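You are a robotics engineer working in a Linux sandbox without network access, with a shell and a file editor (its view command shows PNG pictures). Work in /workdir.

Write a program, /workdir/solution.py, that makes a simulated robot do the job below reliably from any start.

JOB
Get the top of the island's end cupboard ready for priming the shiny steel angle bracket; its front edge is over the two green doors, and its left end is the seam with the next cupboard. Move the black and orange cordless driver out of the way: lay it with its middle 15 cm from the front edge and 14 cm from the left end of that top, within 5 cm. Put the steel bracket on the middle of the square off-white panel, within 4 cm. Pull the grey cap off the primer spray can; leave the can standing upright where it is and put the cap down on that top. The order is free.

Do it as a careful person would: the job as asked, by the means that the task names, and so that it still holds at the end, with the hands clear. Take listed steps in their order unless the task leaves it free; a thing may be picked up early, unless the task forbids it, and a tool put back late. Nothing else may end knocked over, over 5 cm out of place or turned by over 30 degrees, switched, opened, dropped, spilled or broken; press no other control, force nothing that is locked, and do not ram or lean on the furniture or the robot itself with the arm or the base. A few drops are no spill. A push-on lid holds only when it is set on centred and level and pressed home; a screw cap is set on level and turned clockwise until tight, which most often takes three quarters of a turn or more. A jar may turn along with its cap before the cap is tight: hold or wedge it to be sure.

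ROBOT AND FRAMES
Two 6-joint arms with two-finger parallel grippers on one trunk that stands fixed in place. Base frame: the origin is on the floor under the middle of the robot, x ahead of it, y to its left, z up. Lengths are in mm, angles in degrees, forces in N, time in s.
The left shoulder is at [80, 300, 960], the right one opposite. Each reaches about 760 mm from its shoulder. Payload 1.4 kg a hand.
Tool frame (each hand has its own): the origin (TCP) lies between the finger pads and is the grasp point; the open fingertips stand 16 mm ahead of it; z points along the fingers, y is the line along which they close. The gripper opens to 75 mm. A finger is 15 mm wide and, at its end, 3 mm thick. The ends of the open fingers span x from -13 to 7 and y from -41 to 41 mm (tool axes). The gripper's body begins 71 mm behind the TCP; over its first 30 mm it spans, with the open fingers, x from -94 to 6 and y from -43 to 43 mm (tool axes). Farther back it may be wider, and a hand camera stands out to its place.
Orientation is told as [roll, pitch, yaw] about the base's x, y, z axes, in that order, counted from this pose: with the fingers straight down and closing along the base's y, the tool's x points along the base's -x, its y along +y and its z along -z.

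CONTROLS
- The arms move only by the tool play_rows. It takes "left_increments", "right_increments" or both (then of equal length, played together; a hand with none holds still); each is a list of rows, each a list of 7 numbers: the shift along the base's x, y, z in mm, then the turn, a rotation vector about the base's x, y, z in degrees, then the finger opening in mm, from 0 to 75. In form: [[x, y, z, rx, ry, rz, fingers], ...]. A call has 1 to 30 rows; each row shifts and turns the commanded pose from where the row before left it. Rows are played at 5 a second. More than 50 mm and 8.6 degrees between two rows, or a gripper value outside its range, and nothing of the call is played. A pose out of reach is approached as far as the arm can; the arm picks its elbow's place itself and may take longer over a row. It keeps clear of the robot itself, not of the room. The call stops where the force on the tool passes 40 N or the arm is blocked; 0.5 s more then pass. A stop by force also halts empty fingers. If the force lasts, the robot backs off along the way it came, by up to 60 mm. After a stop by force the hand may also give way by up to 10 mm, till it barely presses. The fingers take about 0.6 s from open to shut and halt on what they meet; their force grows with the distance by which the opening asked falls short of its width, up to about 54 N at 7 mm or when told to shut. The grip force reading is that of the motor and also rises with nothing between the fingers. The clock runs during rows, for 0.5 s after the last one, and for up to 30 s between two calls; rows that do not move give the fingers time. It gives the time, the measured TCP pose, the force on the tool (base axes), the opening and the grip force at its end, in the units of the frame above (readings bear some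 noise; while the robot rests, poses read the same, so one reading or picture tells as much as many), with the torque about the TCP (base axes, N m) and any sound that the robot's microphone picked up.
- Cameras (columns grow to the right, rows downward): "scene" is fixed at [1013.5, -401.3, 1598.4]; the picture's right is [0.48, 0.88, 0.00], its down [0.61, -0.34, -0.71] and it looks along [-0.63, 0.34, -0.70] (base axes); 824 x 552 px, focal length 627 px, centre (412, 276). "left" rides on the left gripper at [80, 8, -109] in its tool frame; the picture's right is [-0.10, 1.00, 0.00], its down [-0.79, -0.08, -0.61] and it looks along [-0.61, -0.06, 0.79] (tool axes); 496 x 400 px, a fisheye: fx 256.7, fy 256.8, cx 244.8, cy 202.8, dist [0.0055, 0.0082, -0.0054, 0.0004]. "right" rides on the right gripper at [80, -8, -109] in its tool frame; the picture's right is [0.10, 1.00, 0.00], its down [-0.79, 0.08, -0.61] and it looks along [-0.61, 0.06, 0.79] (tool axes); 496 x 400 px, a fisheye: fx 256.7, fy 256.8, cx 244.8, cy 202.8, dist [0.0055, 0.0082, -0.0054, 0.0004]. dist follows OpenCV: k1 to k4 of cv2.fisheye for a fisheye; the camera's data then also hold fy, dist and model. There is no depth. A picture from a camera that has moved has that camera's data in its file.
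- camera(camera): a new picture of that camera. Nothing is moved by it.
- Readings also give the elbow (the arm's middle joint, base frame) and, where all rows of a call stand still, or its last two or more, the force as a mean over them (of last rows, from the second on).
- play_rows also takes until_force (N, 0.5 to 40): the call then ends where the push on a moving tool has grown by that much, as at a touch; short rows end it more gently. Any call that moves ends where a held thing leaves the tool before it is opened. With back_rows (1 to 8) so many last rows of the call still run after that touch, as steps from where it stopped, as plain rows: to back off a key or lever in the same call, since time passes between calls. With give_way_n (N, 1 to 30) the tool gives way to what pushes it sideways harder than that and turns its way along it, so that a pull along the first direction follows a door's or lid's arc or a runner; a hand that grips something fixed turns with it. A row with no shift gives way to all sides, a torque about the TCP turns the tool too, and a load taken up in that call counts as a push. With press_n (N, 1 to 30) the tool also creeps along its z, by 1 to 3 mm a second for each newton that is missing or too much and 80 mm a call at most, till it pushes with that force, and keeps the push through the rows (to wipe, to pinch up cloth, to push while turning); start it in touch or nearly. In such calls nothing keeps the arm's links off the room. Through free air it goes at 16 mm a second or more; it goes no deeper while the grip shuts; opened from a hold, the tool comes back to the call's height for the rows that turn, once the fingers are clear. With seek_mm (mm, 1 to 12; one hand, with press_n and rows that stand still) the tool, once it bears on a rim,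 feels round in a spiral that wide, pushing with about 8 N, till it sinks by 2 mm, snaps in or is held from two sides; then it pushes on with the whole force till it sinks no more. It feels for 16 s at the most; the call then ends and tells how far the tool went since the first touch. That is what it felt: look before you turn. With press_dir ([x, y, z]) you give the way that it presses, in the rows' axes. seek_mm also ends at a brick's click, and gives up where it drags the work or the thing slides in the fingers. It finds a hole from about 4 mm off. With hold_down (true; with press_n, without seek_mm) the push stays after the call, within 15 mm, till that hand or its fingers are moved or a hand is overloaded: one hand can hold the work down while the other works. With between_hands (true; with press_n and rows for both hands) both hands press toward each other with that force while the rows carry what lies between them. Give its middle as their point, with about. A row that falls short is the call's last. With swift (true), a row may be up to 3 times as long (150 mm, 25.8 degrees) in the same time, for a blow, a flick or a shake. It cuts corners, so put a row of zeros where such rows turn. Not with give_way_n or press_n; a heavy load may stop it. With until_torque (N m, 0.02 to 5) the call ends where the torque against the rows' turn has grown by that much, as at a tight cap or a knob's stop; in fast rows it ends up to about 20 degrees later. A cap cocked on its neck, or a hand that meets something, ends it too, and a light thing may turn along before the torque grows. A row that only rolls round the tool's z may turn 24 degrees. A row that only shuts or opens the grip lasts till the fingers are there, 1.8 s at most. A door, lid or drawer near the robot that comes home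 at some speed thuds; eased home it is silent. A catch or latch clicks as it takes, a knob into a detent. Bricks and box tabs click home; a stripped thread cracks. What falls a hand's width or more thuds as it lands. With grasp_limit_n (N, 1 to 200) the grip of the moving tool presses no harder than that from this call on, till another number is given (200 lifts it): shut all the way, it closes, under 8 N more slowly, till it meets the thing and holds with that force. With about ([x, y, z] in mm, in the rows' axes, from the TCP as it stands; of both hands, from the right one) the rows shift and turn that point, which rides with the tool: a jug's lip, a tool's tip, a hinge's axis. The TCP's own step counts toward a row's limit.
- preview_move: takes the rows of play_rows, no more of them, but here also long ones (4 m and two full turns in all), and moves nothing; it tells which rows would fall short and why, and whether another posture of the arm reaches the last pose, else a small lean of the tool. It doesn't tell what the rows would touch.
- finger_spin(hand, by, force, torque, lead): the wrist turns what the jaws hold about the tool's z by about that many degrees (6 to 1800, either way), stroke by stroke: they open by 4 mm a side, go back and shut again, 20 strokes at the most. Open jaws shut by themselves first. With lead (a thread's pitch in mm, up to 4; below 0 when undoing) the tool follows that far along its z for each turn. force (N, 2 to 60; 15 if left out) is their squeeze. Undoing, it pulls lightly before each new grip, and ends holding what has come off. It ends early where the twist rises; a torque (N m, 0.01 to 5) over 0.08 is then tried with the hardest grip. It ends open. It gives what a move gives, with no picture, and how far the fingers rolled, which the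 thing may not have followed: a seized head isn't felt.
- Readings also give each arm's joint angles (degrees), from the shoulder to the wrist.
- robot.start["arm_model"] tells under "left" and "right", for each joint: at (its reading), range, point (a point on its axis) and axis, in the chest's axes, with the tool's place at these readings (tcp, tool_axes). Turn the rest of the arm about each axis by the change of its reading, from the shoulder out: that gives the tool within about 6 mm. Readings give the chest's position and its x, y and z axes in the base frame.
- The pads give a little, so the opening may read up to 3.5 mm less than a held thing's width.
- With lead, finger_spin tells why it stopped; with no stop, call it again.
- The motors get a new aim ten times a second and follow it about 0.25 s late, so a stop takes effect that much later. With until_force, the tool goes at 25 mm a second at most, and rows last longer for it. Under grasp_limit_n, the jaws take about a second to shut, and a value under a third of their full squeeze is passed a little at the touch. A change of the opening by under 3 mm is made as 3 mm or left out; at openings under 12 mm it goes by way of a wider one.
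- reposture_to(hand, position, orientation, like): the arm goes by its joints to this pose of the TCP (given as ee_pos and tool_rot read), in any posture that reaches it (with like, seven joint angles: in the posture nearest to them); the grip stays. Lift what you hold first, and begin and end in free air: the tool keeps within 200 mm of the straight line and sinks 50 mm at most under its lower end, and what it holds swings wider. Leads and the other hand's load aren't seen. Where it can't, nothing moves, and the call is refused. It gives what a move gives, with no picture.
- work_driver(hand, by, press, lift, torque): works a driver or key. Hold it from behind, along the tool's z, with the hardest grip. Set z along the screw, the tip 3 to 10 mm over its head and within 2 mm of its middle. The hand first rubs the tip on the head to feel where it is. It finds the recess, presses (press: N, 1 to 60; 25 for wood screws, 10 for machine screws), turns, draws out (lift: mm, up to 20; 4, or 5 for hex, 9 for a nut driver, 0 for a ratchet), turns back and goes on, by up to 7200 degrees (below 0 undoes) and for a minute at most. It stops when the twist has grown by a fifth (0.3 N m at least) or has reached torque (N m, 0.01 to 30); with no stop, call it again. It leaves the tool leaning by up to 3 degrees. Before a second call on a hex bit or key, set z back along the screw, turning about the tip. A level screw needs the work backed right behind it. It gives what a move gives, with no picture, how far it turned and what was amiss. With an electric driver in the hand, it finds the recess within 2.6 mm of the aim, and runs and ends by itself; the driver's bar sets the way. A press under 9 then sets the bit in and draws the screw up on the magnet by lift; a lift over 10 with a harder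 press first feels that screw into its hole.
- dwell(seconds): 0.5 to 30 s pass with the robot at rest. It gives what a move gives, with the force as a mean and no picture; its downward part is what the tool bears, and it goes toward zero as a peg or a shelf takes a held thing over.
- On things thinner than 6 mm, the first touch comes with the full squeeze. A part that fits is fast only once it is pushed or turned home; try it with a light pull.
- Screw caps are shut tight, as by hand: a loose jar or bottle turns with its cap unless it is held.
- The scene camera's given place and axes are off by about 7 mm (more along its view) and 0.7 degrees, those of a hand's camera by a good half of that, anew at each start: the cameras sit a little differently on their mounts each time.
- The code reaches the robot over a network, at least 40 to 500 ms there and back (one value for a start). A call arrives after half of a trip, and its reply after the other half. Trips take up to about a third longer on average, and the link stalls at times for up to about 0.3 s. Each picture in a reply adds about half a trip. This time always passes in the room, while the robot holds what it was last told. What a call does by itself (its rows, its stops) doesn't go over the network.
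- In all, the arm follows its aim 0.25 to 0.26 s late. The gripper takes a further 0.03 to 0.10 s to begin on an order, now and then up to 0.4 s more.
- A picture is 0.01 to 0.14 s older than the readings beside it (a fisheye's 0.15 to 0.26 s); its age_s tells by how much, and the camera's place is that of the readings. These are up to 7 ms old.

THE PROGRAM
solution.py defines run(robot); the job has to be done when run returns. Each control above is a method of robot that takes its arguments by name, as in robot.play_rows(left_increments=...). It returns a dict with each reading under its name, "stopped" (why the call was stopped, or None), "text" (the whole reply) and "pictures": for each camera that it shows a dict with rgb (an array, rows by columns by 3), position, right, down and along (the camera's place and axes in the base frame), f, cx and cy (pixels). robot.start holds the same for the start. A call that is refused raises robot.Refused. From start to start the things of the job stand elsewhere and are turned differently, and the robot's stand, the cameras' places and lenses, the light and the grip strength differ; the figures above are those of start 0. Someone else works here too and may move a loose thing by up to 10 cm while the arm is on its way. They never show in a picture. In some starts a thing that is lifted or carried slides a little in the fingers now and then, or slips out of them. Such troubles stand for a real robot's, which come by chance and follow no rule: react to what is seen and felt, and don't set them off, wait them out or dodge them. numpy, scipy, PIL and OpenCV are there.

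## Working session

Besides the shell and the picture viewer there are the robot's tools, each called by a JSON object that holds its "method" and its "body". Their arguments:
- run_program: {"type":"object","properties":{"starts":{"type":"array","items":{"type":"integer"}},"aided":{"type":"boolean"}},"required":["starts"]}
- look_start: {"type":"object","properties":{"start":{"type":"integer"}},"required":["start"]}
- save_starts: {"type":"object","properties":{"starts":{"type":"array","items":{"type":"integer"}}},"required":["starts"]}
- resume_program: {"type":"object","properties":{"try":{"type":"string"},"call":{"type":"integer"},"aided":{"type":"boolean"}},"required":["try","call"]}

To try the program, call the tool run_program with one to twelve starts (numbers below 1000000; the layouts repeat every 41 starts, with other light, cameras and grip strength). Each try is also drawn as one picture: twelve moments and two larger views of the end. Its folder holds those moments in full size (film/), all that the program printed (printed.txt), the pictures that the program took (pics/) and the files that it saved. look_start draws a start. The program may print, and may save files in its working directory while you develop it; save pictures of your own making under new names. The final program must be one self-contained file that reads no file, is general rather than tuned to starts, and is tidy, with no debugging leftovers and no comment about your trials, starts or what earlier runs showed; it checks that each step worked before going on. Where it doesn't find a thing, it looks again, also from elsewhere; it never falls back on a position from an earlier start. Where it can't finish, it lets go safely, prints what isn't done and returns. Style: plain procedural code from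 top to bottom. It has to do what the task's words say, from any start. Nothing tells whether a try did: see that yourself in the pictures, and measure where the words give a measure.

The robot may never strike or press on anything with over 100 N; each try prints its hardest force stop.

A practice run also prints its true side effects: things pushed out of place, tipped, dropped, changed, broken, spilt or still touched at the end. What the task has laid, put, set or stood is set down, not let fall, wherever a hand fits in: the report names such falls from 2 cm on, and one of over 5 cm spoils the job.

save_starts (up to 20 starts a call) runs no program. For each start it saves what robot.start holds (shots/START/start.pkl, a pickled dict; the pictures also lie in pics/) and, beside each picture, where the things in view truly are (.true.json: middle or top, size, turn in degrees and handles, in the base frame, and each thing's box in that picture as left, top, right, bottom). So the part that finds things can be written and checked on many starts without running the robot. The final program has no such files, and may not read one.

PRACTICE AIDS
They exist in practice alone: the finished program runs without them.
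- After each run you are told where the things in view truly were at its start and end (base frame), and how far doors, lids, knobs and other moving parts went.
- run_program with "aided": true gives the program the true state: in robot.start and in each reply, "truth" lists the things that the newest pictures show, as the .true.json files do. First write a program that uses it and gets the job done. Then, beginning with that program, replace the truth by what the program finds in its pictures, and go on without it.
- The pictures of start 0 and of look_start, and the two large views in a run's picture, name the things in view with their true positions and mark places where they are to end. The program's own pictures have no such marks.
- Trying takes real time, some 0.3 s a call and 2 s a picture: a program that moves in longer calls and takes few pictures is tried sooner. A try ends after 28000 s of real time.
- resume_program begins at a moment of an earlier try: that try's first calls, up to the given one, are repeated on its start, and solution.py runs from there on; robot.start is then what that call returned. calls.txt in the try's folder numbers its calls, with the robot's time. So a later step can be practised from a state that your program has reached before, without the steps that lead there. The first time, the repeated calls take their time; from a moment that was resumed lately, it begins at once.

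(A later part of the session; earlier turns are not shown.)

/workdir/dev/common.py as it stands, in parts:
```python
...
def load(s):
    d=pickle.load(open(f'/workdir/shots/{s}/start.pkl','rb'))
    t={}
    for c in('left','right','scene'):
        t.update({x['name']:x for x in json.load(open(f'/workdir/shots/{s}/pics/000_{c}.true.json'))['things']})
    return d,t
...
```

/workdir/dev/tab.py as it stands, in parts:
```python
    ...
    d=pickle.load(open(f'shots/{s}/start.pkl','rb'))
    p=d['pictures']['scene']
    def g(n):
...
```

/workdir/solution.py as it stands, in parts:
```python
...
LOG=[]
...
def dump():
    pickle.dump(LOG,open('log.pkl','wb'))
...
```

View /workdir/dev/c.png

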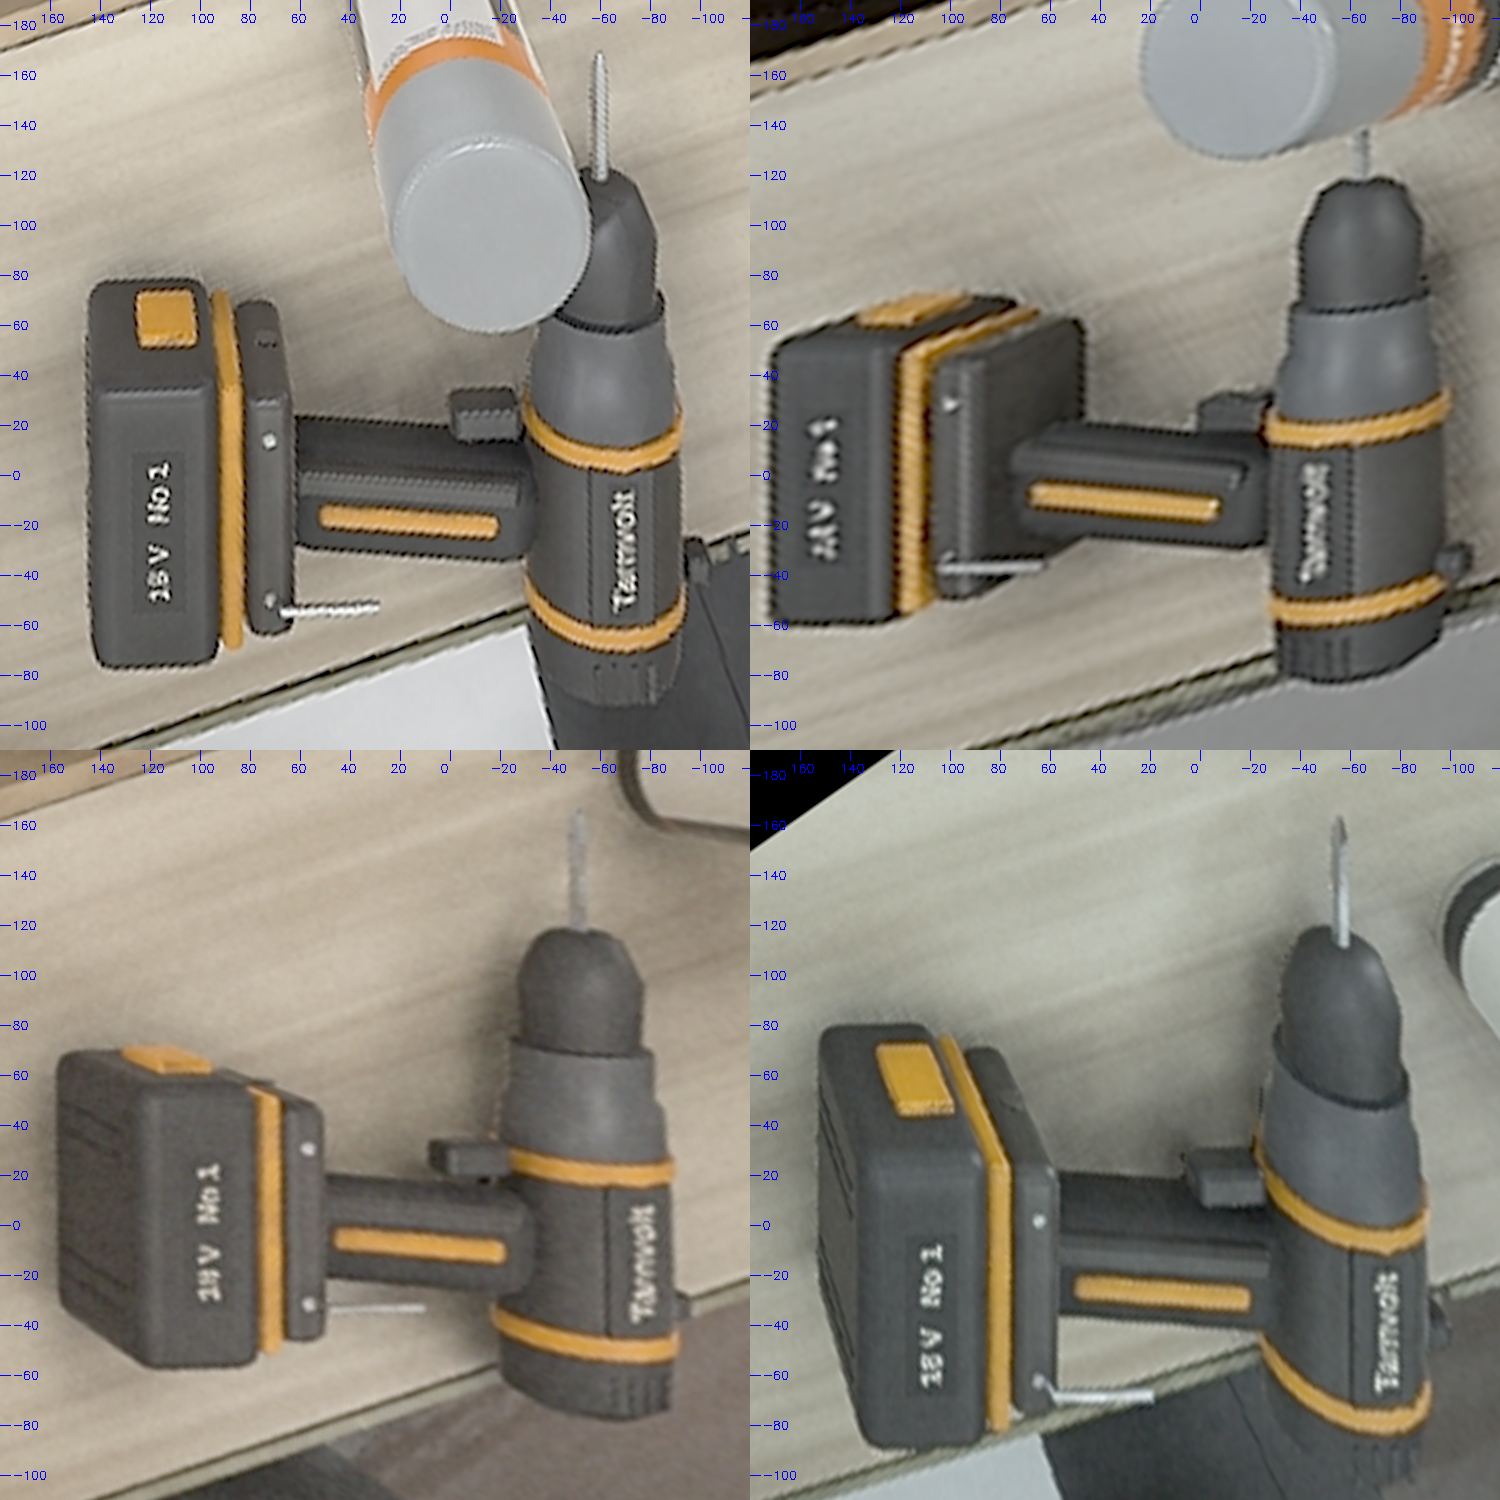

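View /workdir/dev/c2.png

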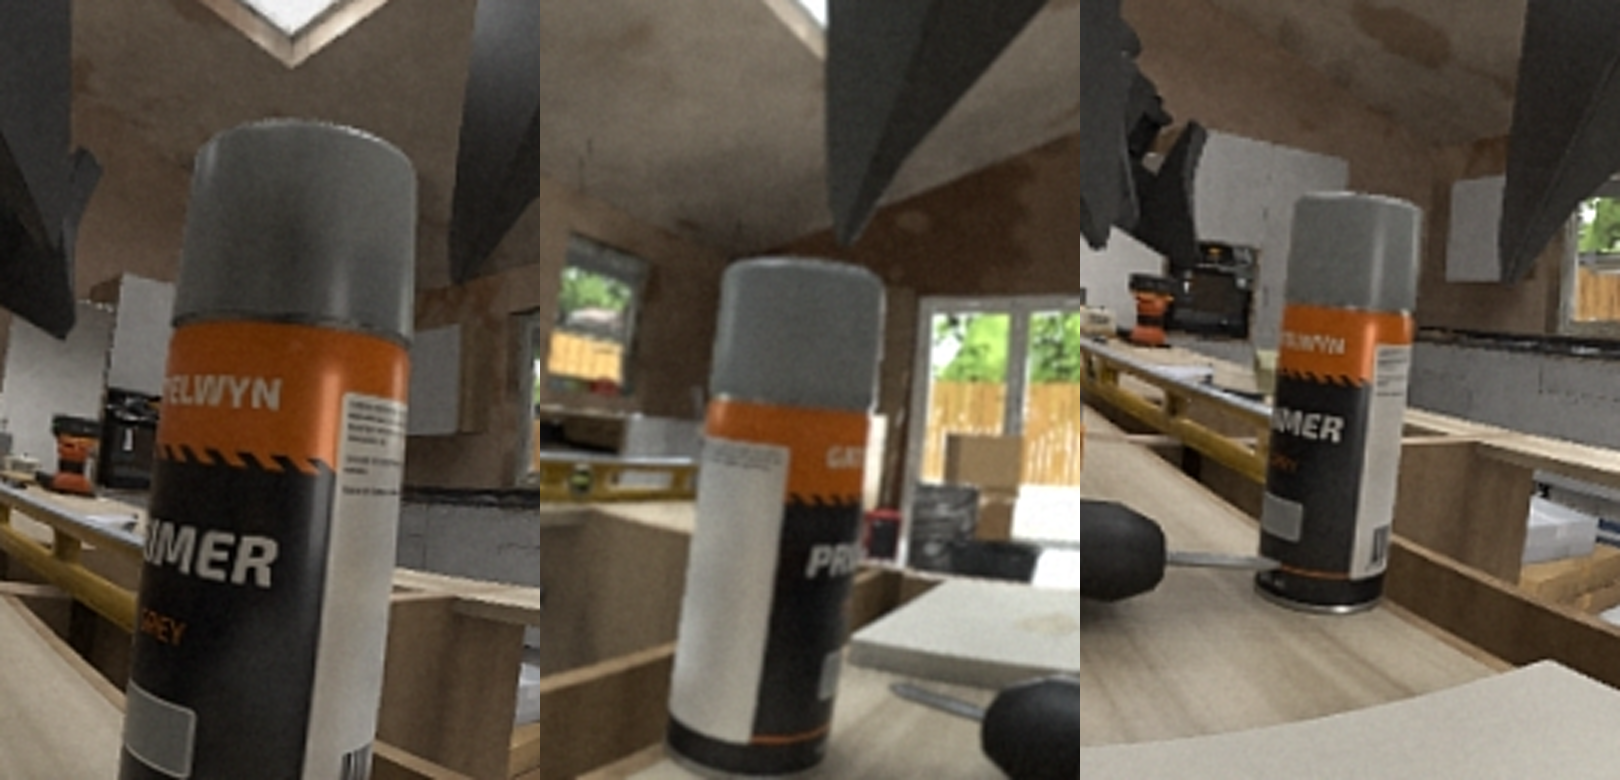

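```bash
cd /workdir; cat > dev/xlib.py <<'E'
import numpy as np, cv2, pickle
from scipy.spatial.transform import Rotation as Rot
np.set_printoptions(precision=1,suppress=True,linewidth=170)
DOWN=np.diag([-1.,1.,-1.])
def toolR(rpy): return Rot.from_euler('xyz',rpy,degrees=True).as_matrix()@DOWN
def axes_of(p): return Rot.from_euler('ZXY',[p[3],p[4],p[5]-90],degrees=True).as_matrix()@DOWN
def pose_of(r,h):
    a=Rot.from_euler('xyz',r[h+'_tool_rot'],degrees=True).as_euler('ZXY',degrees=True)
    return np.r_[r[h+'_ee_pos'],a[0],a[1],a[2]+90]
S={}; LOG=[]
def init(robot):
    S['last']=robot.start; S['w']={h:75. for h in('left','right')}
def rows_to(h,pose,step,ang):
    p0=pose_of(S['last'],h); d=np.array(pose,float)-p0
    n=int(max(1,np.ceil(np.linalg.norm(d[:3])/step),np.ceil(np.abs(d[3:]).sum()/ang)))
    ps=[p0+d*i/n for i in range(n+1)]
    return [[*(b-a)[:3],*Rot.from_matrix(axes_of(b)@axes_of(a).T).as_rotvec(degrees=True),S['w'][h]] for a,b in zip(ps,ps[1:])]
def show(tag,r,hs,pose=None):
    ex=[l for l in r['text'].split('\n') if not l.startswith(('left_','right_','chest','clock','left joints','right joints'))]
    for h in hs:
        p=pose_of(r,h)
        print(tag,h[0],'t',r['clock'],p,('err %s'%(p-pose)) if pose is not None else '','F',r[h+'_wrist_force'],r.get(h+'_mean force'),'T',r[h+'_torque'],'w',r[h+'_width'],r[h+'_gripper_force'],r['stopped'] or '',ex or '')
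def play(robot,tag='',pose=None,**kw):
    for k in('left_increments','right_increments'):
        if k in kw: kw[k]=[[float(x) for x in r] for r in kw[k]]
    r=robot.play_rows(**kw); S['last']=r
    show(tag,r,[h for h in('left','right') if h+'_increments' in kw],pose)
    return r
def go(robot,h,pose,step=35,ang=7,hold=2,tag='',**kw):
    rows=rows_to(h,pose,step,ang)+[[0]*6+[S['w'][h]]]*hold
    for i in range(0,len(rows),30):
        r=play(robot,tag,pose,**{h+'_increments':rows[i:i+30]},**kw)
        if r['stopped']: break
    return r
def grip(robot,h,w,n=4,**kw):
    S['w'][h]=w
    return play(robot,'grip',None,**{h+'_increments':[[0]*6+[w]]*n},**kw)
def snap(robot,c,tag=''):
    r=robot.camera(camera=c)
    LOG.append((tag,c,r,S['last']))
    pickle.dump(LOG,open('log.pkl','wb'))
    return r
def truth(robot,*names):
    r=robot.camera(camera='scene')
    for t in r['truth']:
        if t['name'] in names: print('   TRUE',t['name'],t['centre'],t.get('yaw'),t.get('tilt'),t.get('foot_top_z'),t.get('now'))
E
cat > dev/x2.py <<'E'
def run(robot):
    init(robot)
    c=np.array([389,55.]); a=np.radians(-18); X=np.array([np.cos(a),np.sin(a)]); Y=np.array([-X[1],X[0]])
    go(robot,'left',[340,250,1010,-30,0,80])
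    for Yg,pitch in ((34,75),):
        g=c-2.5*X+Yg*Y
        go(robot,'left',[*g,985,-108,0,pitch]); snap(robot,'left')
        go(robot,'left',[*g,945,-108,0,pitch]); go(robot,'left',[*g,945,-108,0,pitch]); snap(robot,'left')
        go(robot,'left',[*g,901,-108,0,pitch],step=15); go(robot,'left',[*g,901,-108,0,pitch]); snap(robot,'left'); snap(robot,'scene')
        grip(robot,'left',0); truth(robot,'cordless driver','tool battery','cordless driver trigger'); snap(robot,'left')
        for i in range(5):
            play(robot,'lift',None,left_increments=[[0,0,5,0,0,0,0]]*2+[[0]*7]*3); truth(robot,'cordless driver','tool battery','cordless driver chuck')
        snap(robot,'left'); snap(robot,'scene')
        play(robot,'side',None,left_increments=[[0,10,0,0,0,0,0]]*3+[[0]*7]*3); truth(robot,'cordless driver','tool battery','cordless driver chuck')
        for i in range(6):
            play(robot,'down',None,left_increments=[[0,0,-5,0,0,0,0]]*2+[[0]*7]*3); truth(robot,'cordless driver')
        grip(robot,'left',75); truth(robot,'cordless driver')
        p=pose_of(S['last'],'left'); go(robot,'left',p+[0,0,80,0,0,0])
    go(robot,'left',[340,250,1060,-30,0,50])
    # can
    def at(z,yaw,pitch,back,up=0): return [576-back*np.cos(np.radians(yaw)),-17-back*np.sin(np.radians(yaw)),z+up,yaw,0,pitch]
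    go(robot,'right',[380,-330,1060,40,0,40])
    for back,up in((140,45),(100,25),(60,10)):
        go(robot,'right',at(975,70,12,back,up)); go(robot,'right',at(975,70,12,back,up)); snap(robot,'right')
    for back,up in((140,60),(100,40),(60,20)):
        go(robot,'left',at(1045,-65,30,back,up)); go(robot,'left',at(1045,-65,30,back,up)); snap(robot,'left')
    snap(robot,'scene')
E
cat dev/xlib.py dev/x2.py > solution.py
```

```text
(no output)
```

{"method": "run_program", "body": {"starts": [0], "aided": true}}

```text
start 0: the program ran to its end; ended at 86 s after 63 calls; force stops 0; side effects: none; picture: runs/004_start0/film.png
truly, at the start (base frame, mm): cordless driver middle [389.0, 55.0, 903.0], turned -18.0 degrees; island end cupboard top top [450.0, -43.0, 870.0], turned -90.0 degrees; steel bracket middle [345.0, -161.0, 895.0], turned -94.0 degrees; primed panel middle [489.0, -254.0, 879.0], turned 89.0 degrees; spray can middle [576.0, -17.0, 959.0], turned -80.0 degrees; tool battery middle [437.0, 163.0, 908.0], turned -18.0 degrees; battery one release catch middle [491.0, 143.0, 907.0], turned to -0.0 degrees (shut 0.0, open 12.0); cordless driver trigger middle [413.0, 37.0, 902.0], slid to -0.0 (shut 0.0, open 9.0); cordless driver direction switch middle [329.0, -24.0, 899.0], slid to 0.0 (shut 0.0, open 14.0); cordless driver chuck middle [462.0, -28.0, 900.0], turned to 0.0 degrees (shut 0.0, open 360.0); lid middle [576.0, -17.0, 1043.0], turned -80.0 degrees
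truly, at the end (base frame, mm): cordless driver middle [378.0, 85.0, 903.0], turned -14.0 degrees; island end cupboard top top [450.0, -43.0, 870.0], turned -90.0 degrees; steel bracket middle [345.0, -161.0, 895.0], turned -94.0 degrees; primed panel middle [489.0, -254.0, 879.0], turned 89.0 degrees; spray can middle [576.0, -17.0, 959.0], turned -80.0 degrees; lid middle [576.0, -17.0, 1043.0], turned -80.0 degrees; cordless driver chuck middle [457.0, 7.0, 900.0], turned to 1.1 degrees (shut 0.0, open 360.0); cordless driver trigger middle [403.0, 68.0, 902.0], slid to -0.0 (shut 0.0, open 9.0); battery one release catch middle [473.0, 180.0, 907.0], turned to -0.0 degrees (shut 0.0, open 12.0); tool battery middle [418.0, 196.0, 908.0], turned -14.0 degrees
truly, parts that move: battery one release catch turns from 0 (shut) to 12 (open) degrees: -0 at the start, -0 to -0 on the way, -0 at the end; cordless driver trigger slides from 0 (shut) to 9 (open) mm: -0 at the start, -0 to -0 on the way, -0 at the end; cordless driver direction switch slides from 0 (shut) to 14 (open) mm: 0 at the start, 0 to 0 on the way, 0 at the end; cordless driver chuck turns from 0 (shut) to 360 (open) degrees: 0 at the start, 0 to 1.2 on the way, 1.1 at the end; island inner door turns from 0 (shut) to 100 (open) degrees: 0 at the start, 0 to 0 on the way, 0 at the end
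88 [866.0, 939.0] None
 l t 52.3 [ 393.5  118.8  957.7 -108.5   -1.5   75.3] err [  6.4   0.7 -21.5   0.6   0.    0. ] F [-0.5, -0.5, -1.4] [-0.11, -0.08, -1.45] T [0.0, -0.04, -0.02] w 75.0 0.1  
 l t 56.8 [ 343.6  248.2 1068.6  -29.8    0.6   50.1] err [ 3.6 -1.8  8.6  0.2  0.6  0.1] F [2.1, 1.0, 2.2] [2.8, 0.49, 3.48] T [-0.04, 0.05, -0.08] w 75.0 0.2  
 r t 60.6 [ 378.9 -331.2 1062.2   39.4   -0.1   40.1] err [-1.1 -1.2  2.2 -0.6 -0.1  0.1] F [-1.2, -0.9, 1.9] [0.1, -1.09, 2.34] T [0.03, 0.09, -0.01] w 75.0 0.0  
 r t 63.7 [ 529.8 -150.  1016.3   70.    -0.3   12.1] err [ 1.7 -1.4 -3.7  0.  -0.3  0.1] F [-3.5, 0.2, 1.0] [-4.46, -0.28, -0.16] T [-0.03, 0.02, -0.01] w 75.0 0.1  
 r t 65.1 [ 529.2 -148.4 1016.5   70.2   -0.1   12.1] err [ 1.1  0.2 -3.5  0.2 -0.1  0.1] F [-2.3, -0.2, -1.6] [-3.16, -0.09, -2.28] T [-0.02, -0.02, 0.0] w 75.0 0.0  
 r t 67.3 [ 537.5 -109.6 1007.6   70.5    0.4   11.4] err [-4.3  1.4  7.6  0.5  0.4 -0.6] F [-3.0, -1.6, -0.2] [-3.7, -0.95, 0.08] T [0.04, 0.08, 0.1] w 75.0 0.1  
 r t 68.9 [ 541.3 -111.   999.1   69.9    0.5   12.1] err [-0.5 -0.  -0.9 -0.1  0.5  0.1] F [-3.4, -0.4, 1.3] [-3.55, -0.5, 0.45] T [0.02, 0.06, 0.02] w 75.0 0.1  
 r t 71.0 [555.9 -76.2 984.2  70.2  -0.4  12.3] err [ 0.4 -2.8 -0.8  0.2 -0.4  0.3] F [-4.1, -0.8, -0.5] [-5.84, -1.37, -0.23] T [-0.01, 0.02, 0.03] w 75.0 0.1  
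 r t 72.5 [558.  -73.7 987.4  69.8  -0.3  11.6] err [ 2.5 -0.3  2.4 -0.2 -0.3 -0.4] F [-4.3, -1.7, 0.9] [-4.1, -1.52, 0.53] T [0.0, -0.01, 0.04] w 75.0 0.1  
 l t 75.9 [ 516.3  113.9 1108.   -64.     0.2   29.7] err [-0.5  4.   3.   1.   0.2 -0.3] F [-4.7, 0.3, -3.9] [-6.15, 0.62, -4.3] T [0.0, -0.03, 0.09] w 75.0 0.1  
 l t 77.3 [ 517.3  108.9 1105.5  -65.     0.1   30.1] err [ 0.5 -1.   0.5 -0.   0.1  0.1] F [-5.2, 1.2, -3.7] [-5.26, 0.77, -3.24] T [0.02, 0.01, 0.05] w 75.0 0.0  
 l t 79.5 [ 528.6   72.9 1085.9  -65.8   -0.1   30. ] err [-5.1 -0.7  0.9 -0.8 -0.1 -0. ] F [-4.0, 1.1, -1.2] [-5.33, 1.65, -1.62] T [0.01, 0.01, -0.05] w 75.0 0.1  
 l t 81.0 [ 533.9   73.1 1083.9  -65.1   -0.2   30. ] err [ 0.2 -0.5 -1.1 -0.1 -0.2 -0. ] F [-7.6, 2.1, -5.4] [-8.43, 1.83, -4.12] T [-0.01, -0.01, -0.02] w 75.0 0.0  
 l t 83.1 [ 550.    38.1 1065.3  -65.1   -0.3   30.1] err [-0.6  0.7  0.3 -0.1 -0.3  0.1] F [-6.5, 1.3, -2.7] [-8.28, 2.84, -3.46] T [0.01, 0.05, -0.01] w 75.0 0.1  
 l t 84.6 [ 553.4   37.1 1066.3  -64.8    0.5   29.8] err [ 2.8 -0.3  1.3  0.2  0.5 -0.2] F [-4.4, 1.0, -1.4] [-3.2, 1.24, -0.53] T [0.0, -0.01, -0.01] w 75.0 0.0
```

```bash
cd /workdir; cat $(ls -d runs/* | tail -1)/printed.txt | cut -c1-230 | sed 's/  */ /g'; tail -1 $(ls -d runs/* | tail -1)/calls.txt
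```

```text
 l t 2.3 [ 341. 252.1 1010.2 -29.5 0.1 80.4] err [1. 2.1 0.2 0.5 0.1 0.4] F [3.1, -0.4, 1.9] [4.67, -0.32, 2.65] T [0.06, 0.02, 0.02] w 75.0 0.0 
 l t 6.2 [ 397.3 88.2 986.5 -108. 0.4 74.9] err [ 0.2 0.1 1.5 0. 0.4 -0.1] F [-4.7, 2.7, -1.5] [-6.84, 4.12, -3.64] T [0.04, -0.04, 0.05] w 75.0 0.0 
 l t 8.3 [ 398.6 87.1 947.2 -108.2 0.1 74.8] err [ 1.5 -1. 2.2 -0.2 0.1 -0.2] F [1.0, -0.2, 1.6] [0.84, -1.0, 1.55] T [0.07, -0.01, 0.01] w 75.0 0.0 
 l t 9.8 [ 395.7 88.1 941.4 -108.1 -0.5 75. ] err [-1.4 -0. -3.6 -0.1 -0.5 -0. ] F [2.0, -1.2, 0.9] [3.94, -1.91, 1.36] T [0.04, 0.03, -0.02] w 75.0 0.0 
 l t 12.1 [ 398.1 87. 906.4 -108. 0.6 74.7] err [ 1. -1.1 5.4 -0. 0.6 -0.3] F [-0.7, 0.1, 1.4] [-1.57, 0.93, 1.14] T [0.02, 0.04, 0.0] w 75.0 0.0 
 l t 13.6 [ 396.5 87.9 900.8 -108.1 0.1 74.8] err [-0.6 -0.2 -0.2 -0.1 0.1 -0.2] F [0.2, 0.0, 1.0] [0.61, -0.45, 1.47] T [0.01, 0.0, -0.02] w 75.0 0.1 
grip l t 16.6 [ 398.7 87. 898.5 -108.8 0.5 75. ] F [1.4, 1.1, 0.8] [0.66, 0.08, 1.22] T [-0.05, -0.03, -0.17] w 43.7 52.5 
 TRUE cordless driver [389.0, 55.0, 903.0] -18.0 88 [866.0, 939.0] None
 TRUE cordless driver trigger [413.0, 37.0, 902.0] None None None -0.0
 TRUE tool battery [437.0, 163.0, 908.0] -18.0 88 [869.0, 946.0] None
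lift l t 19.5 [ 397.9 87.5 899.1 -108.8 0.2 75.1] F [-3.4, 3.3, -5.1] [-4.16, 2.84, -5.96] T [-0.11, 0.11, -0.17] w 43.4 52.7 
 TRUE cordless driver [389.0, 55.0, 903.0] -18.0 87 [865.0, 940.0] None
 TRUE tool battery [437.0, 163.0, 908.0] -18.0 87 [869.0, 946.0] None
 TRUE cordless driver chuck [462.0, -28.0, 900.0] None None None 0.0
lift l t 21.8 [ 397. 88.2 899.8 -109. -0.6 75.2] F [-5.4, 3.5, -11.3] [-5.88, 3.66, -10.81] T [-0.08, -0.21, -0.08] w 43.1 50.8 
 TRUE cordless driver [388.0, 55.0, 903.0] -17.0 87 [863.0, 942.0] None
 TRUE tool battery [435.0, 163.0, 909.0] -17.0 87 [869.0, 949.0] None
 TRUE cordless driver chuck [462.0, -28.0, 897.0] None None None 0.0
lift l t 24.2 [ 388.6 92.6 902.4 -108.7 -3. 75.8] F [-9.0, 4.6, -13.6] [-7.76, 4.53, -13.82] T [-0.05, -0.05, -0.02] w 42.0 45.1 
 TRUE cordless driver [381.0, 59.0, 904.0] -14.0 86 [862.0, 946.0] None
 TRUE tool battery [422.0, 169.0, 911.0] -14.0 86 [869.0, 953.0] None
 TRUE cordless driver chuck [459.0, -20.0, 895.0] None None None 0.4
lift l t 26.6 [ 385.9 94.5 904.3 -108.6 -4.9 76.2] F [-6.7, 4.0, -15.2] [-7.26, 4.48, -15.84] T [0.01, 0.03, -0.02] w 42.0 44.3 
 TRUE cordless driver [378.0, 61.0, 905.0] -14.0 86 [860.0, 951.0] None
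 TRUE tool battery [418.0, 171.0, 913.0] -14.0 86 [869.0, 956.0] None
 TRUE cordless driver chuck [457.0, -17.0, 893.0] None None None 0.4
lift l t 28.9 [ 381.5 97.4 908.2 -108.3 -6.7 76.7] F [-6.8, 3.5, -17.3] [-7.72, 4.59, -18.4] T [0.18, 0.2, -0.01] w 42.0 44.6 
 TRUE cordless driver [374.0, 63.0, 908.0] -13.0 85 [859.0, 957.0] None
 TRUE tool battery [414.0, 174.0, 917.0] -13.0 85 [871.0, 963.0] None
 TRUE cordless driver chuck [452.0, -14.0, 892.0] None None None 1.2
side l t 32.5 [ 388.8 118.5 905.8 -108.5 -5.8 76. ] F [6.1, -4.1, -13.4] [7.77, -4.92, -13.4] T [0.17, 0.13, 0.03] w 42.0 43.9 
 TRUE cordless driver [381.0, 83.0, 906.0] -14.0 86 [859.0, 953.0] None
 TRUE tool battery [421.0, 194.0, 914.0] -14.0 86 [869.0, 958.0] None
 TRUE cordless driver chuck [459.0, 5.0, 892.0] None None None 1.1
down l t 34.9 [ 388.8 118.6 904.4 -108.6 -4.8 75.8] F [6.3, -3.6, -10.6] [6.69, -5.05, -10.5] T [0.17, -0.08, -0.02] w 42.0 44.3 
 TRUE cordless driver [380.0, 83.0, 905.0] -14.0 86 [860.0, 951.0] None
down l t 37.3 [ 388.6 118.6 903.2 -108.6 -3.9 75.8] F [3.2, -4.3, -7.8] [4.91, -3.77, -7.06] T [0.12, -0.24, -0.02] w 42.0 44.3 
 TRUE cordless driver [380.0, 84.0, 905.0] -14.0 86 [861.0, 949.0] None
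down l t 39.6 [ 389.1 118.4 902.6 -108.6 -3.6 75.7] F [5.1, -4.7, -2.9] [4.62, -3.28, -2.56] T [0.02, -0.36, -0.03] w 42.0 44.4 
 TRUE cordless driver [380.0, 84.0, 905.0] -14.0 86 [861.0, 948.0] None
down l t 42.1 [ 388.6 118.6 901.2 -108.7 -2.5 75.5] F [4.2, -3.7, 1.3] [3.51, -3.4, 1.54] T [0.02, -0.53, -0.01] w 42.0 44.1 
 TRUE cordless driver [379.0, 84.0, 904.0] -14.0 86 [862.0, 946.0] None
down l t 44.4 [ 388.2 118.6 899.6 -108.7 -1.9 75.4] F [1.4, -2.9, 4.5] [1.94, -2.7, 4.4] T [-0.01, -0.66, -0.09] w 42.0 44.0 
 TRUE cordless driver [379.0, 84.0, 903.0] -14.0 87 [863.0, 944.0] None
down l t 46.8 [ 388. 118.9 898.5 -108.9 -1.4 75.3] F [1.3, -1.6, 8.0] [1.87, -2.11, 8.37] T [0.15, -0.18, -0.13] w 42.0 44.0 
 TRUE cordless driver [378.0, 84.0, 903.0] -14.0 87 [863.0, 942.0] None
grip l t 50.0 [ 387.1 118.1 899.2 -109.1 -1.5 75.3] F [0.2, -0.1, 0.0] [-0.29, -0.03, 0.04] T [0.0, -0.03, 0.01] w 75.0 0.0 
 TRUE cordless driver [378.0, 85.0, 903.0] -14.0 88 [866.0, 939.0] None
 l t 52.3 [ 393.5 118.8 957.7 -108.5 -1.5 75.3] err [ 6.4 0.7 -21.5 0.6 0. 0. ] F [-0.5, -0.5, -1.4] [-0.11, -0.08, -1.45] T [0.0, -0.04, -0.02] w 75.0 0.1 
 l t 56.8 [ 343.6 248.2 1068.6 -29.8 0.6 50.1] err [ 3.6 -1.8 8.6 0.2 0.6 0.1] F [2.1, 1.0, 2.2] [2.8, 0.49, 3.48] T [-0.04, 0.05, -0.08] w 75.0 0.2 
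 r t 60.6 [ 378.9 -331.2 1062.2 39.4 -0.1 40.1] err [-1.1 -1.2 2.2 -0.6 -0.1 0.1] F [-1.2, -0.9, 1.9] [0.1, -1.09, 2.34] T [0.03, 0.09, -0.01] w 75.0 0.0 
 r t 63.7 [ 529.8 -150. 1016.3 70. -0.3 12.1] err [ 1.7 -1.4 -3.7 0. -0.3 0.1] F [-3.5, 0.2, 1.0] [-4.46, -0.28, -0.16] T [-0.03, 0.02, -0.01] w 75.0 0.1 
 r t 65.1 [ 529.2 -148.4 1016.5 70.2 -0.1 12.1] err [ 1.1 0.2 -3.5 0.2 -0.1 0.1] F [-2.3, -0.2, -1.6] [-3.16, -0.09, -2.28] T [-0.02, -0.02, 0.0] w 75.0 0.0 
 r t 67.3 [ 537.5 -109.6 1007.6 70.5 0.4 11.4] err [-4.3 1.4 7.6 0.5 0.4 -0.6] F [-3.0, -1.6, -0.2] [-3.7, -0.95, 0.08] T [0.04, 0.08, 0.1] w 75.0 0.1 
 r t 68.9 [ 541.3 -111. 999.1 69.9 0.5 12.1] err [-0.5 -0. -0.9 -0.1 0.5 0.1] F [-3.4, -0.4, 1.3] [-3.55, -0.5, 0.45] T [0.02, 0.06, 0.02] w 75.0 0.1 
 r t 71.0 [555.9 -76.2 984.2 70.2 -0.4 12.3] err [ 0.4 -2.8 -0.8 0.2 -0.4 0.3] F [-4.1, -0.8, -0.5] [-5.84, -1.37, -0.23] T [-0.01, 0.02, 0.03] w 75.0 0.1 
 r t 72.5 [558. -73.7 987.4 69.8 -0.3 11.6] err [ 2.5 -0.3 2.4 -0.2 -0.3 -0.4] F [-4.3, -1.7, 0.9] [-4.1, -1.52, 0.53] T [0.0, -0.01, 0.04] w 75.0 0.1 
 l t 75.9 [ 516.3 113.9 1108. -64. 0.2 29.7] err [-0.5 4. 3. 1. 0.2 -0.3] F [-4.7, 0.3, -3.9] [-6.15, 0.62, -4.3] T [0.0, -0.03, 0.09] w 75.0 0.1 
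 l t 77.3 [ 517.3 108.9 1105.5 -65. 0.1 30.1] err [ 0.5 -1. 0.5 -0. 0.1 0.1] F [-5.2, 1.2, -3.7] [-5.26, 0.77, -3.24] T [0.02, 0.01, 0.05] w 75.0 0.0 
 l t 79.5 [ 528.6 72.9 1085.9 -65.8 -0.1 30. ] err [-5.1 -0.7 0.9 -0.8 -0.1 -0. ] F [-4.0, 1.1, -1.2] [-5.33, 1.65, -1.62] T [0.01, 0.01, -0.05] w 75.0 0.1 
 l t 81.0 [ 533.9 73.1 1083.9 -65.1 -0.2 30. ] err [ 0.2 -0.5 -1.1 -0.1 -0.2 -0. ] F [-7.6, 2.1, -5.4] [-8.43, 1.83, -4.12] T [-0.01, -0.01, -0.02] w 75.0 0.0 
 l t 83.1 [ 550. 38.1 1065.3 -65.1 -0.3 30.1] err [-0.6 0.7 0.3 -0.1 -0.3 0.1] F [-6.5, 1.3, -2.7] [-8.28, 2.84, -3.46] T [0.01, 0.05, -0.01] w 75.0 0.1 
 l t 84.6 [ 553.4 37.1 1066.3 -64.8 0.5 29.8] err [ 2.8 -0.3 1.3 0.2 0.5 -0.2] F [-4.4, 1.0, -1.4] [-3.2, 1.24, -0.53] T [0.0, -0.01, -0.01] w 75.0 0.0 
63 85.5 s camera
```

```bash
cd /workdir; python3 - <<'E'
import sys; sys.path.insert(0,'/workdir/dev')
from common import *
L=pickle.load(open('runs/004_start0/log.pkl','rb'))
print([(i,l[1]) for i,l in enumerate(L)])
ims=[]
for i,l in enumerate(L):
    c=l[1]; im=l[2]['pictures'][c]['rgb'][:,:,::-1].copy()
    if c=='scene': im=cv2.resize(im[110:390,330:677] if i<10 else im[60:460,250:746],(496,400),interpolation=cv2.INTER_CUBIC)
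    im=(255*(im/255.)**0.7).astype(np.uint8)
    cv2.putText(im,str(i),(5,25),0,0.8,(0,255,255),2)
    if i not in(4,7): ims.append(im)
cv2.imwrite('dev/c.png',np.vstack([np.hstack(ims[i*4:i*4+4]) for i in range(3)]))
E
```

```text
[(0, 'left'), (1, 'left'), (2, 'left'), (3, 'scene'), (4, 'left'), (5, 'left'), (6, 'scene'), (7, 'right'), (8, 'right'), (9, 'right'), (10, 'left'), (11, 'left'), (12, 'left'), (13, 'scene')]
```

View /workdir/dev/c.png

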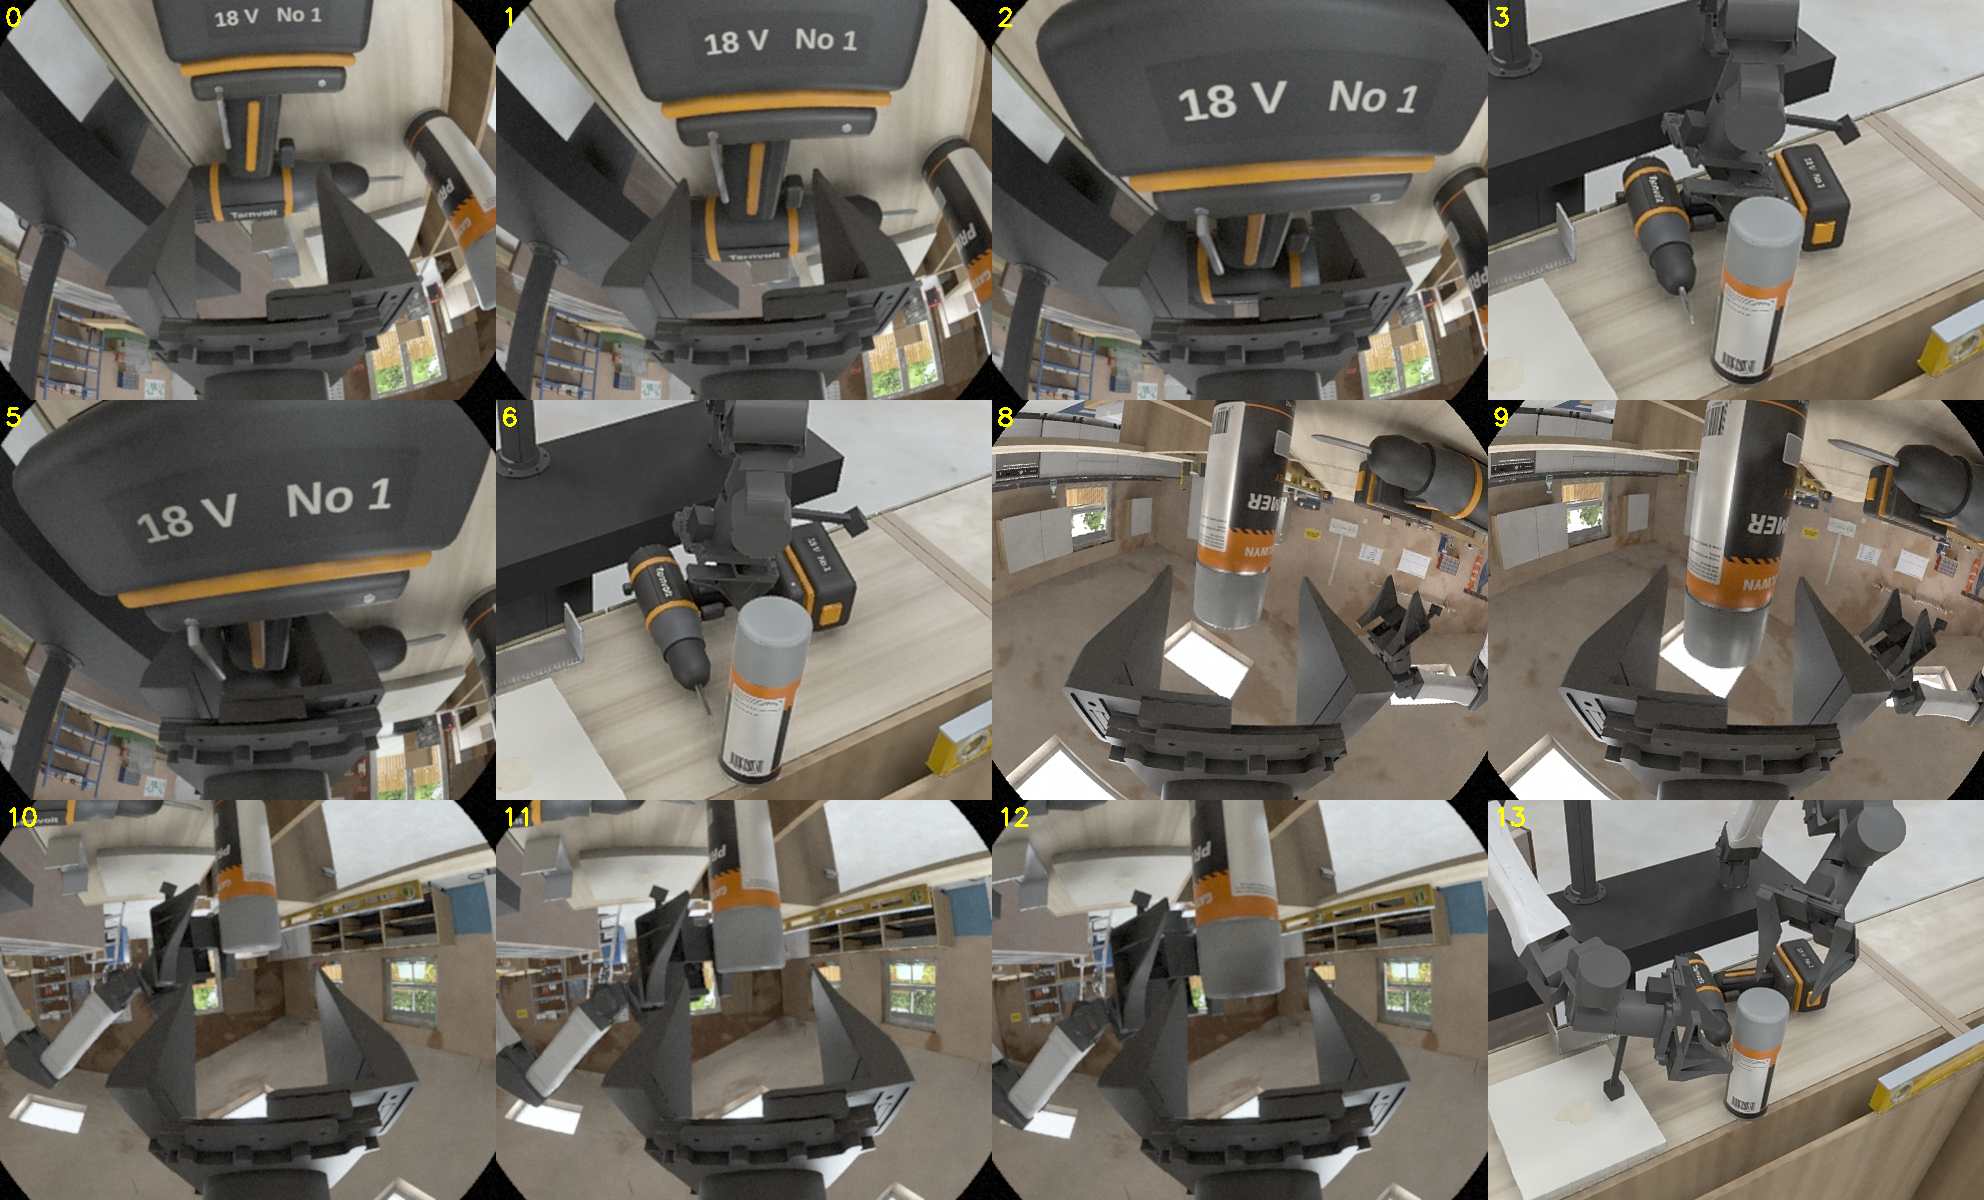

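```bash
cd /workdir; cat > dev/kin.py <<'E'
import numpy as np
from scipy.spatial.transform import Rotation as Rot
DOWN=np.diag([-1.,1.,-1.])
SIDE={'left':1.,'right':-1.}
UP=np.array([0,0,1.])
def axes_of(p):
    p=np.asarray(p,float)
    return (Rot.from_euler('ZXY',(p[...,3:]-[0,0,90]).reshape(-1,3),degrees=True).as_matrix()@DOWN).reshape(p.shape[:-1]+(3,3))
def ik(h,P,R):
    x,z=R[...,0],R[...,2]
    W=P-43.7*x-166.5*z; B=np.array([60,300*SIDE[h],960.])
    az=np.arctan2(W[...,1]-B[1],W[...,0]-B[0])
    e=np.stack([np.cos(az),np.sin(az),0*az],-1); n=np.cross(UP,e)
    side=np.arcsin(np.clip((z*n).sum(-1),-1,1))
    u=(z-np.sin(side)[...,None]*n)/np.cos(side)[...,None]
    phi=np.arctan2((u*e).sum(-1),u[...,2])%(2*np.pi)
    J5=W-73.9*u; Sh=B+20*e
    r=((J5-Sh)*e).sum(-1); hh=J5[...,2]-960; D=np.hypot(r,hh)
    a,b=264.,252.2
    bend=np.arccos(np.clip((D*D-a*a-b*b)/(2*a*b),-1,1))
    j2=np.arctan2(r,hh)-np.arctan2(b*np.sin(bend),a+b*np.cos(bend))
    j4=bend+np.radians(13.76); j5=phi-j2-j4
    x0=np.cross(n,u); roll=np.arctan2((np.cross(x0,x)*z).sum(-1),(x0*x).sum(-1))
    El=Sh+a*(np.sin(j2)[...,None]*e+np.cos(j2)[...,None]*UP)
    q=np.stack([az,j2,j4,j5,side,roll],-1)
    pts=np.stack([B+0*e,Sh,El,J5,W,W],-2); ax=np.stack([UP+0*e,n,n,n,-x0,z],-2)
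    return q,pts,ax,D
def jac(P,pts,ax):
    return np.concatenate([np.cross(ax,(P[...,None,:]-pts)/1000),ax],-1)
E
python3 - <<'E'
import sys,re; sys.path.insert(0,'/workdir/dev')
from kin import *
np.set_printoptions(precision=2,suppress=True,linewidth=170)
rows=[]
for l in open('runs/004_start0/printed.txt'):
    if l.startswith(('grip','lift','side','down')):
        g=re.findall(r'\[([^\]]*)\]',l)
        v=[np.array(x.replace(',',' ').split(),float) for x in g]
        rows.append((l[:4],v[0],v[1],v[3]))
cmd=np.array([396.5,87.9,900.8,-108.1,0.1,74.8])
for tag,p,F,T in rows:
    if tag=='lift': cmd[2]+=10
    if tag=='side': cmd[1]+=30
    if tag=='down': cmd[2]-=10
    q,pts,ax,D=ik('left',p[:3],axes_of(p)); qc=ik('left',cmd[:3],axes_of(cmd))[0]
    tau=jac(p[:3],pts,ax)@np.r_[F,T]
    print(tag,np.degrees(q),'dq',np.degrees(qc-q),'tau',-tau)
# jacobian sign check
p=np.array([450,50,950,-60,5,40.]); q,pts,ax,D=ik('left',p[:3],axes_of(p)); J=jac(p[:3],pts,ax)
d=np.array([1,2,-1,.1,.2,-.1]); q2=ik('left',(p+d)[:3],axes_of(p+d))[0]
print((J.T@(q2-q))[:3]*1000,np.degrees((J.T@(q2-q))[3:]),Rot.from_matrix(axes_of(p+d)@axes_of(p).T).as_rotvec(degrees=True))
E
```

```text
grip [-32.09  28.42  86.27  61.3  -14.47  76.27] dq [ 0.06 -0.35 -0.02  0.53 -0.24 -0.67] tau [-0.5   0.39  0.43  0.21 -0.25 -0.22]
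lift [-32.1   28.49  86.03  61.79 -14.45  76.25] dq [ 0.08 -0.79 -1.51  2.16 -0.27 -0.66] tau [-0.22 -2.25 -2.68 -1.2  -0.01  0.04]
lift [-32.05  28.99  85.09  63.09 -14.54  76.51] dq [ 0.02 -1.59 -2.42  3.01 -0.17 -0.92] tau [ 0.04 -4.44 -4.48 -1.38 -0.06  0.13]
lift [-32.17  29.12  84.32  66.09 -14.5   76.1 ] dq [ 0.14 -1.94 -3.62  2.18 -0.22 -0.51] tau [ 0.38 -5.52 -6.1  -2.29  0.16  0.37]
lift [-32.12  30.22  82.32  68.94 -14.56  76.08] dq [ 0.09 -3.15 -3.7   1.55 -0.16 -0.49] tau [ 0.09 -6.02 -5.78 -1.69  0.02  0.26]
lift [-32.11  30.72  80.81  71.75 -14.51  75.82] dq [ 0.09 -3.69 -4.42  0.99 -0.21 -0.23] tau [ 0.26 -6.89 -6.28 -1.7   0.05  0.3 ]
side [-28.75  29.04  83.85  70.29 -14.8   79.45] dq [ 0.54 -5.3  -2.7   2.   -0.14  0.08] tau [ 0.21 -4.56 -1.16  1.89  0.02 -0.28]
down [-28.73  28.09  85.52  68.57 -14.82  79.56] dq [ 0.52 -4.26 -2.23  1.49 -0.12 -0.02] tau [ 0.06 -3.38 -0.37  1.95 -0.18 -0.36]
down [-28.81  27.23  87.03  67.01 -14.66  79.47] dq [ 0.6  -3.22 -1.71  0.84 -0.28  0.07] tau [ 0.85 -2.34 -0.26  1.45  0.16 -0.27]
down [-28.78  27.07  87.38  66.51 -14.71  79.49] dq [ 0.57 -2.81 -0.15 -0.83 -0.23  0.04] tau [ 0.65 -0.34  1.59  2.    0.09 -0.39]
down [-28.79  25.95  89.31  64.6  -14.71  79.57] dq [ 0.58 -1.34 -0.28 -1.07 -0.23 -0.04] tau [ 0.46  1.24  2.38  1.79 -0.06 -0.35]
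down [-28.82  25.37  90.52  63.36 -14.7   79.53] dq [ 0.62 -0.34  0.21 -1.95 -0.24 -0.  ] tau [ 0.79  2.34  2.46  1.21  0.02 -0.33]
down [-28.8   24.9   91.46  62.44 -14.72  79.77] dq [ 0.59  0.64  0.87 -3.13 -0.22 -0.23] tau [ 0.42  3.04  2.61  0.53 -0.08 -0.22]
grip [-28.96  24.87  91.34  62.7  -14.73  79.8 ] dq [ 0.75  0.67  0.99 -3.39 -0.21 -0.27] tau [-0.01  0.04  0.09  0.08 -0.02 -0.01]
[ 1.01  2.   -1.  ] [ 0.01 -0.22  0.09] [ 0.01 -0.22  0.09]
```

```bash
cd /workdir; tail -4 runs/004_start0/calls.txt; cat > dev/x3.py <<'E'
KP=np.array([80,80,80,40,10,10.])
def give(h,pose,F):
    q,pts,ax,D=ik(h,pose[:3],axes_of(pose)); J=jac(pose[:3],pts,ax)
    v=J.T@((J[:,:3]@F)/KP)
    return np.r_[v[:3]*1000,np.degrees(v[3:])]
def run(robot):
    init(robot)
    print(robot.preview_move(left_increments=[[0,0,10,0,0,0,75]])['text'])
    def at(z,yaw,pitch,back,up=0): return [576-back*np.cos(np.radians(yaw)),-17-back*np.sin(np.radians(yaw)),z+up,yaw,0,pitch]
    for back in(30,5):
        go(robot,'right',at(972,70,12,back),step=12); go(robot,'right',at(972,70,12,back))
    snap(robot,'right'); grip(robot,'right',0); truth(robot,'spray can','lid'); snap(robot,'right')
    for back in(30,5):
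        go(robot,'left',at(1046,-65,30,back,back*.3),step=12); go(robot,'left',at(1046,-65,30,back,back*.3))
    snap(robot,'left'); snap(robot,'scene'); grip(robot,'left',0); truth(robot,'spray can','lid'); snap(robot,'left')
    pl,pr=pose_of(S['last'],'left'),pose_of(S['last'],'right')
    print(give('left',pl,UP*4),give('right',pr,-UP*4))
    for i in range(12):
        a=give('left',pl,UP*4)/4; b=give('right',pr,-UP*3)/4
        r=play(robot,'pull%d'%(4*i+4),None,left_increments=[[*a,0]]*4+[[0]*7]*2,right_increments=[[*b,0]]*4+[[0]*7]*2)
        truth(robot,'spray can','lid')
        if r['stopped'] or r['left_ee_pos'][2]-r['right_ee_pos'][2]>pl[2]-pr[2]+25: break
    snap(robot,'scene'); snap(robot,'left'); snap(robot,'right')
E
cat dev/xlib.py dev/kin.py dev/x3.py > solution.py
```

```text
60 83.1 s play_rows
61 84.6 s play_rows
62 84.9 s camera
63 85.5 s camera
```

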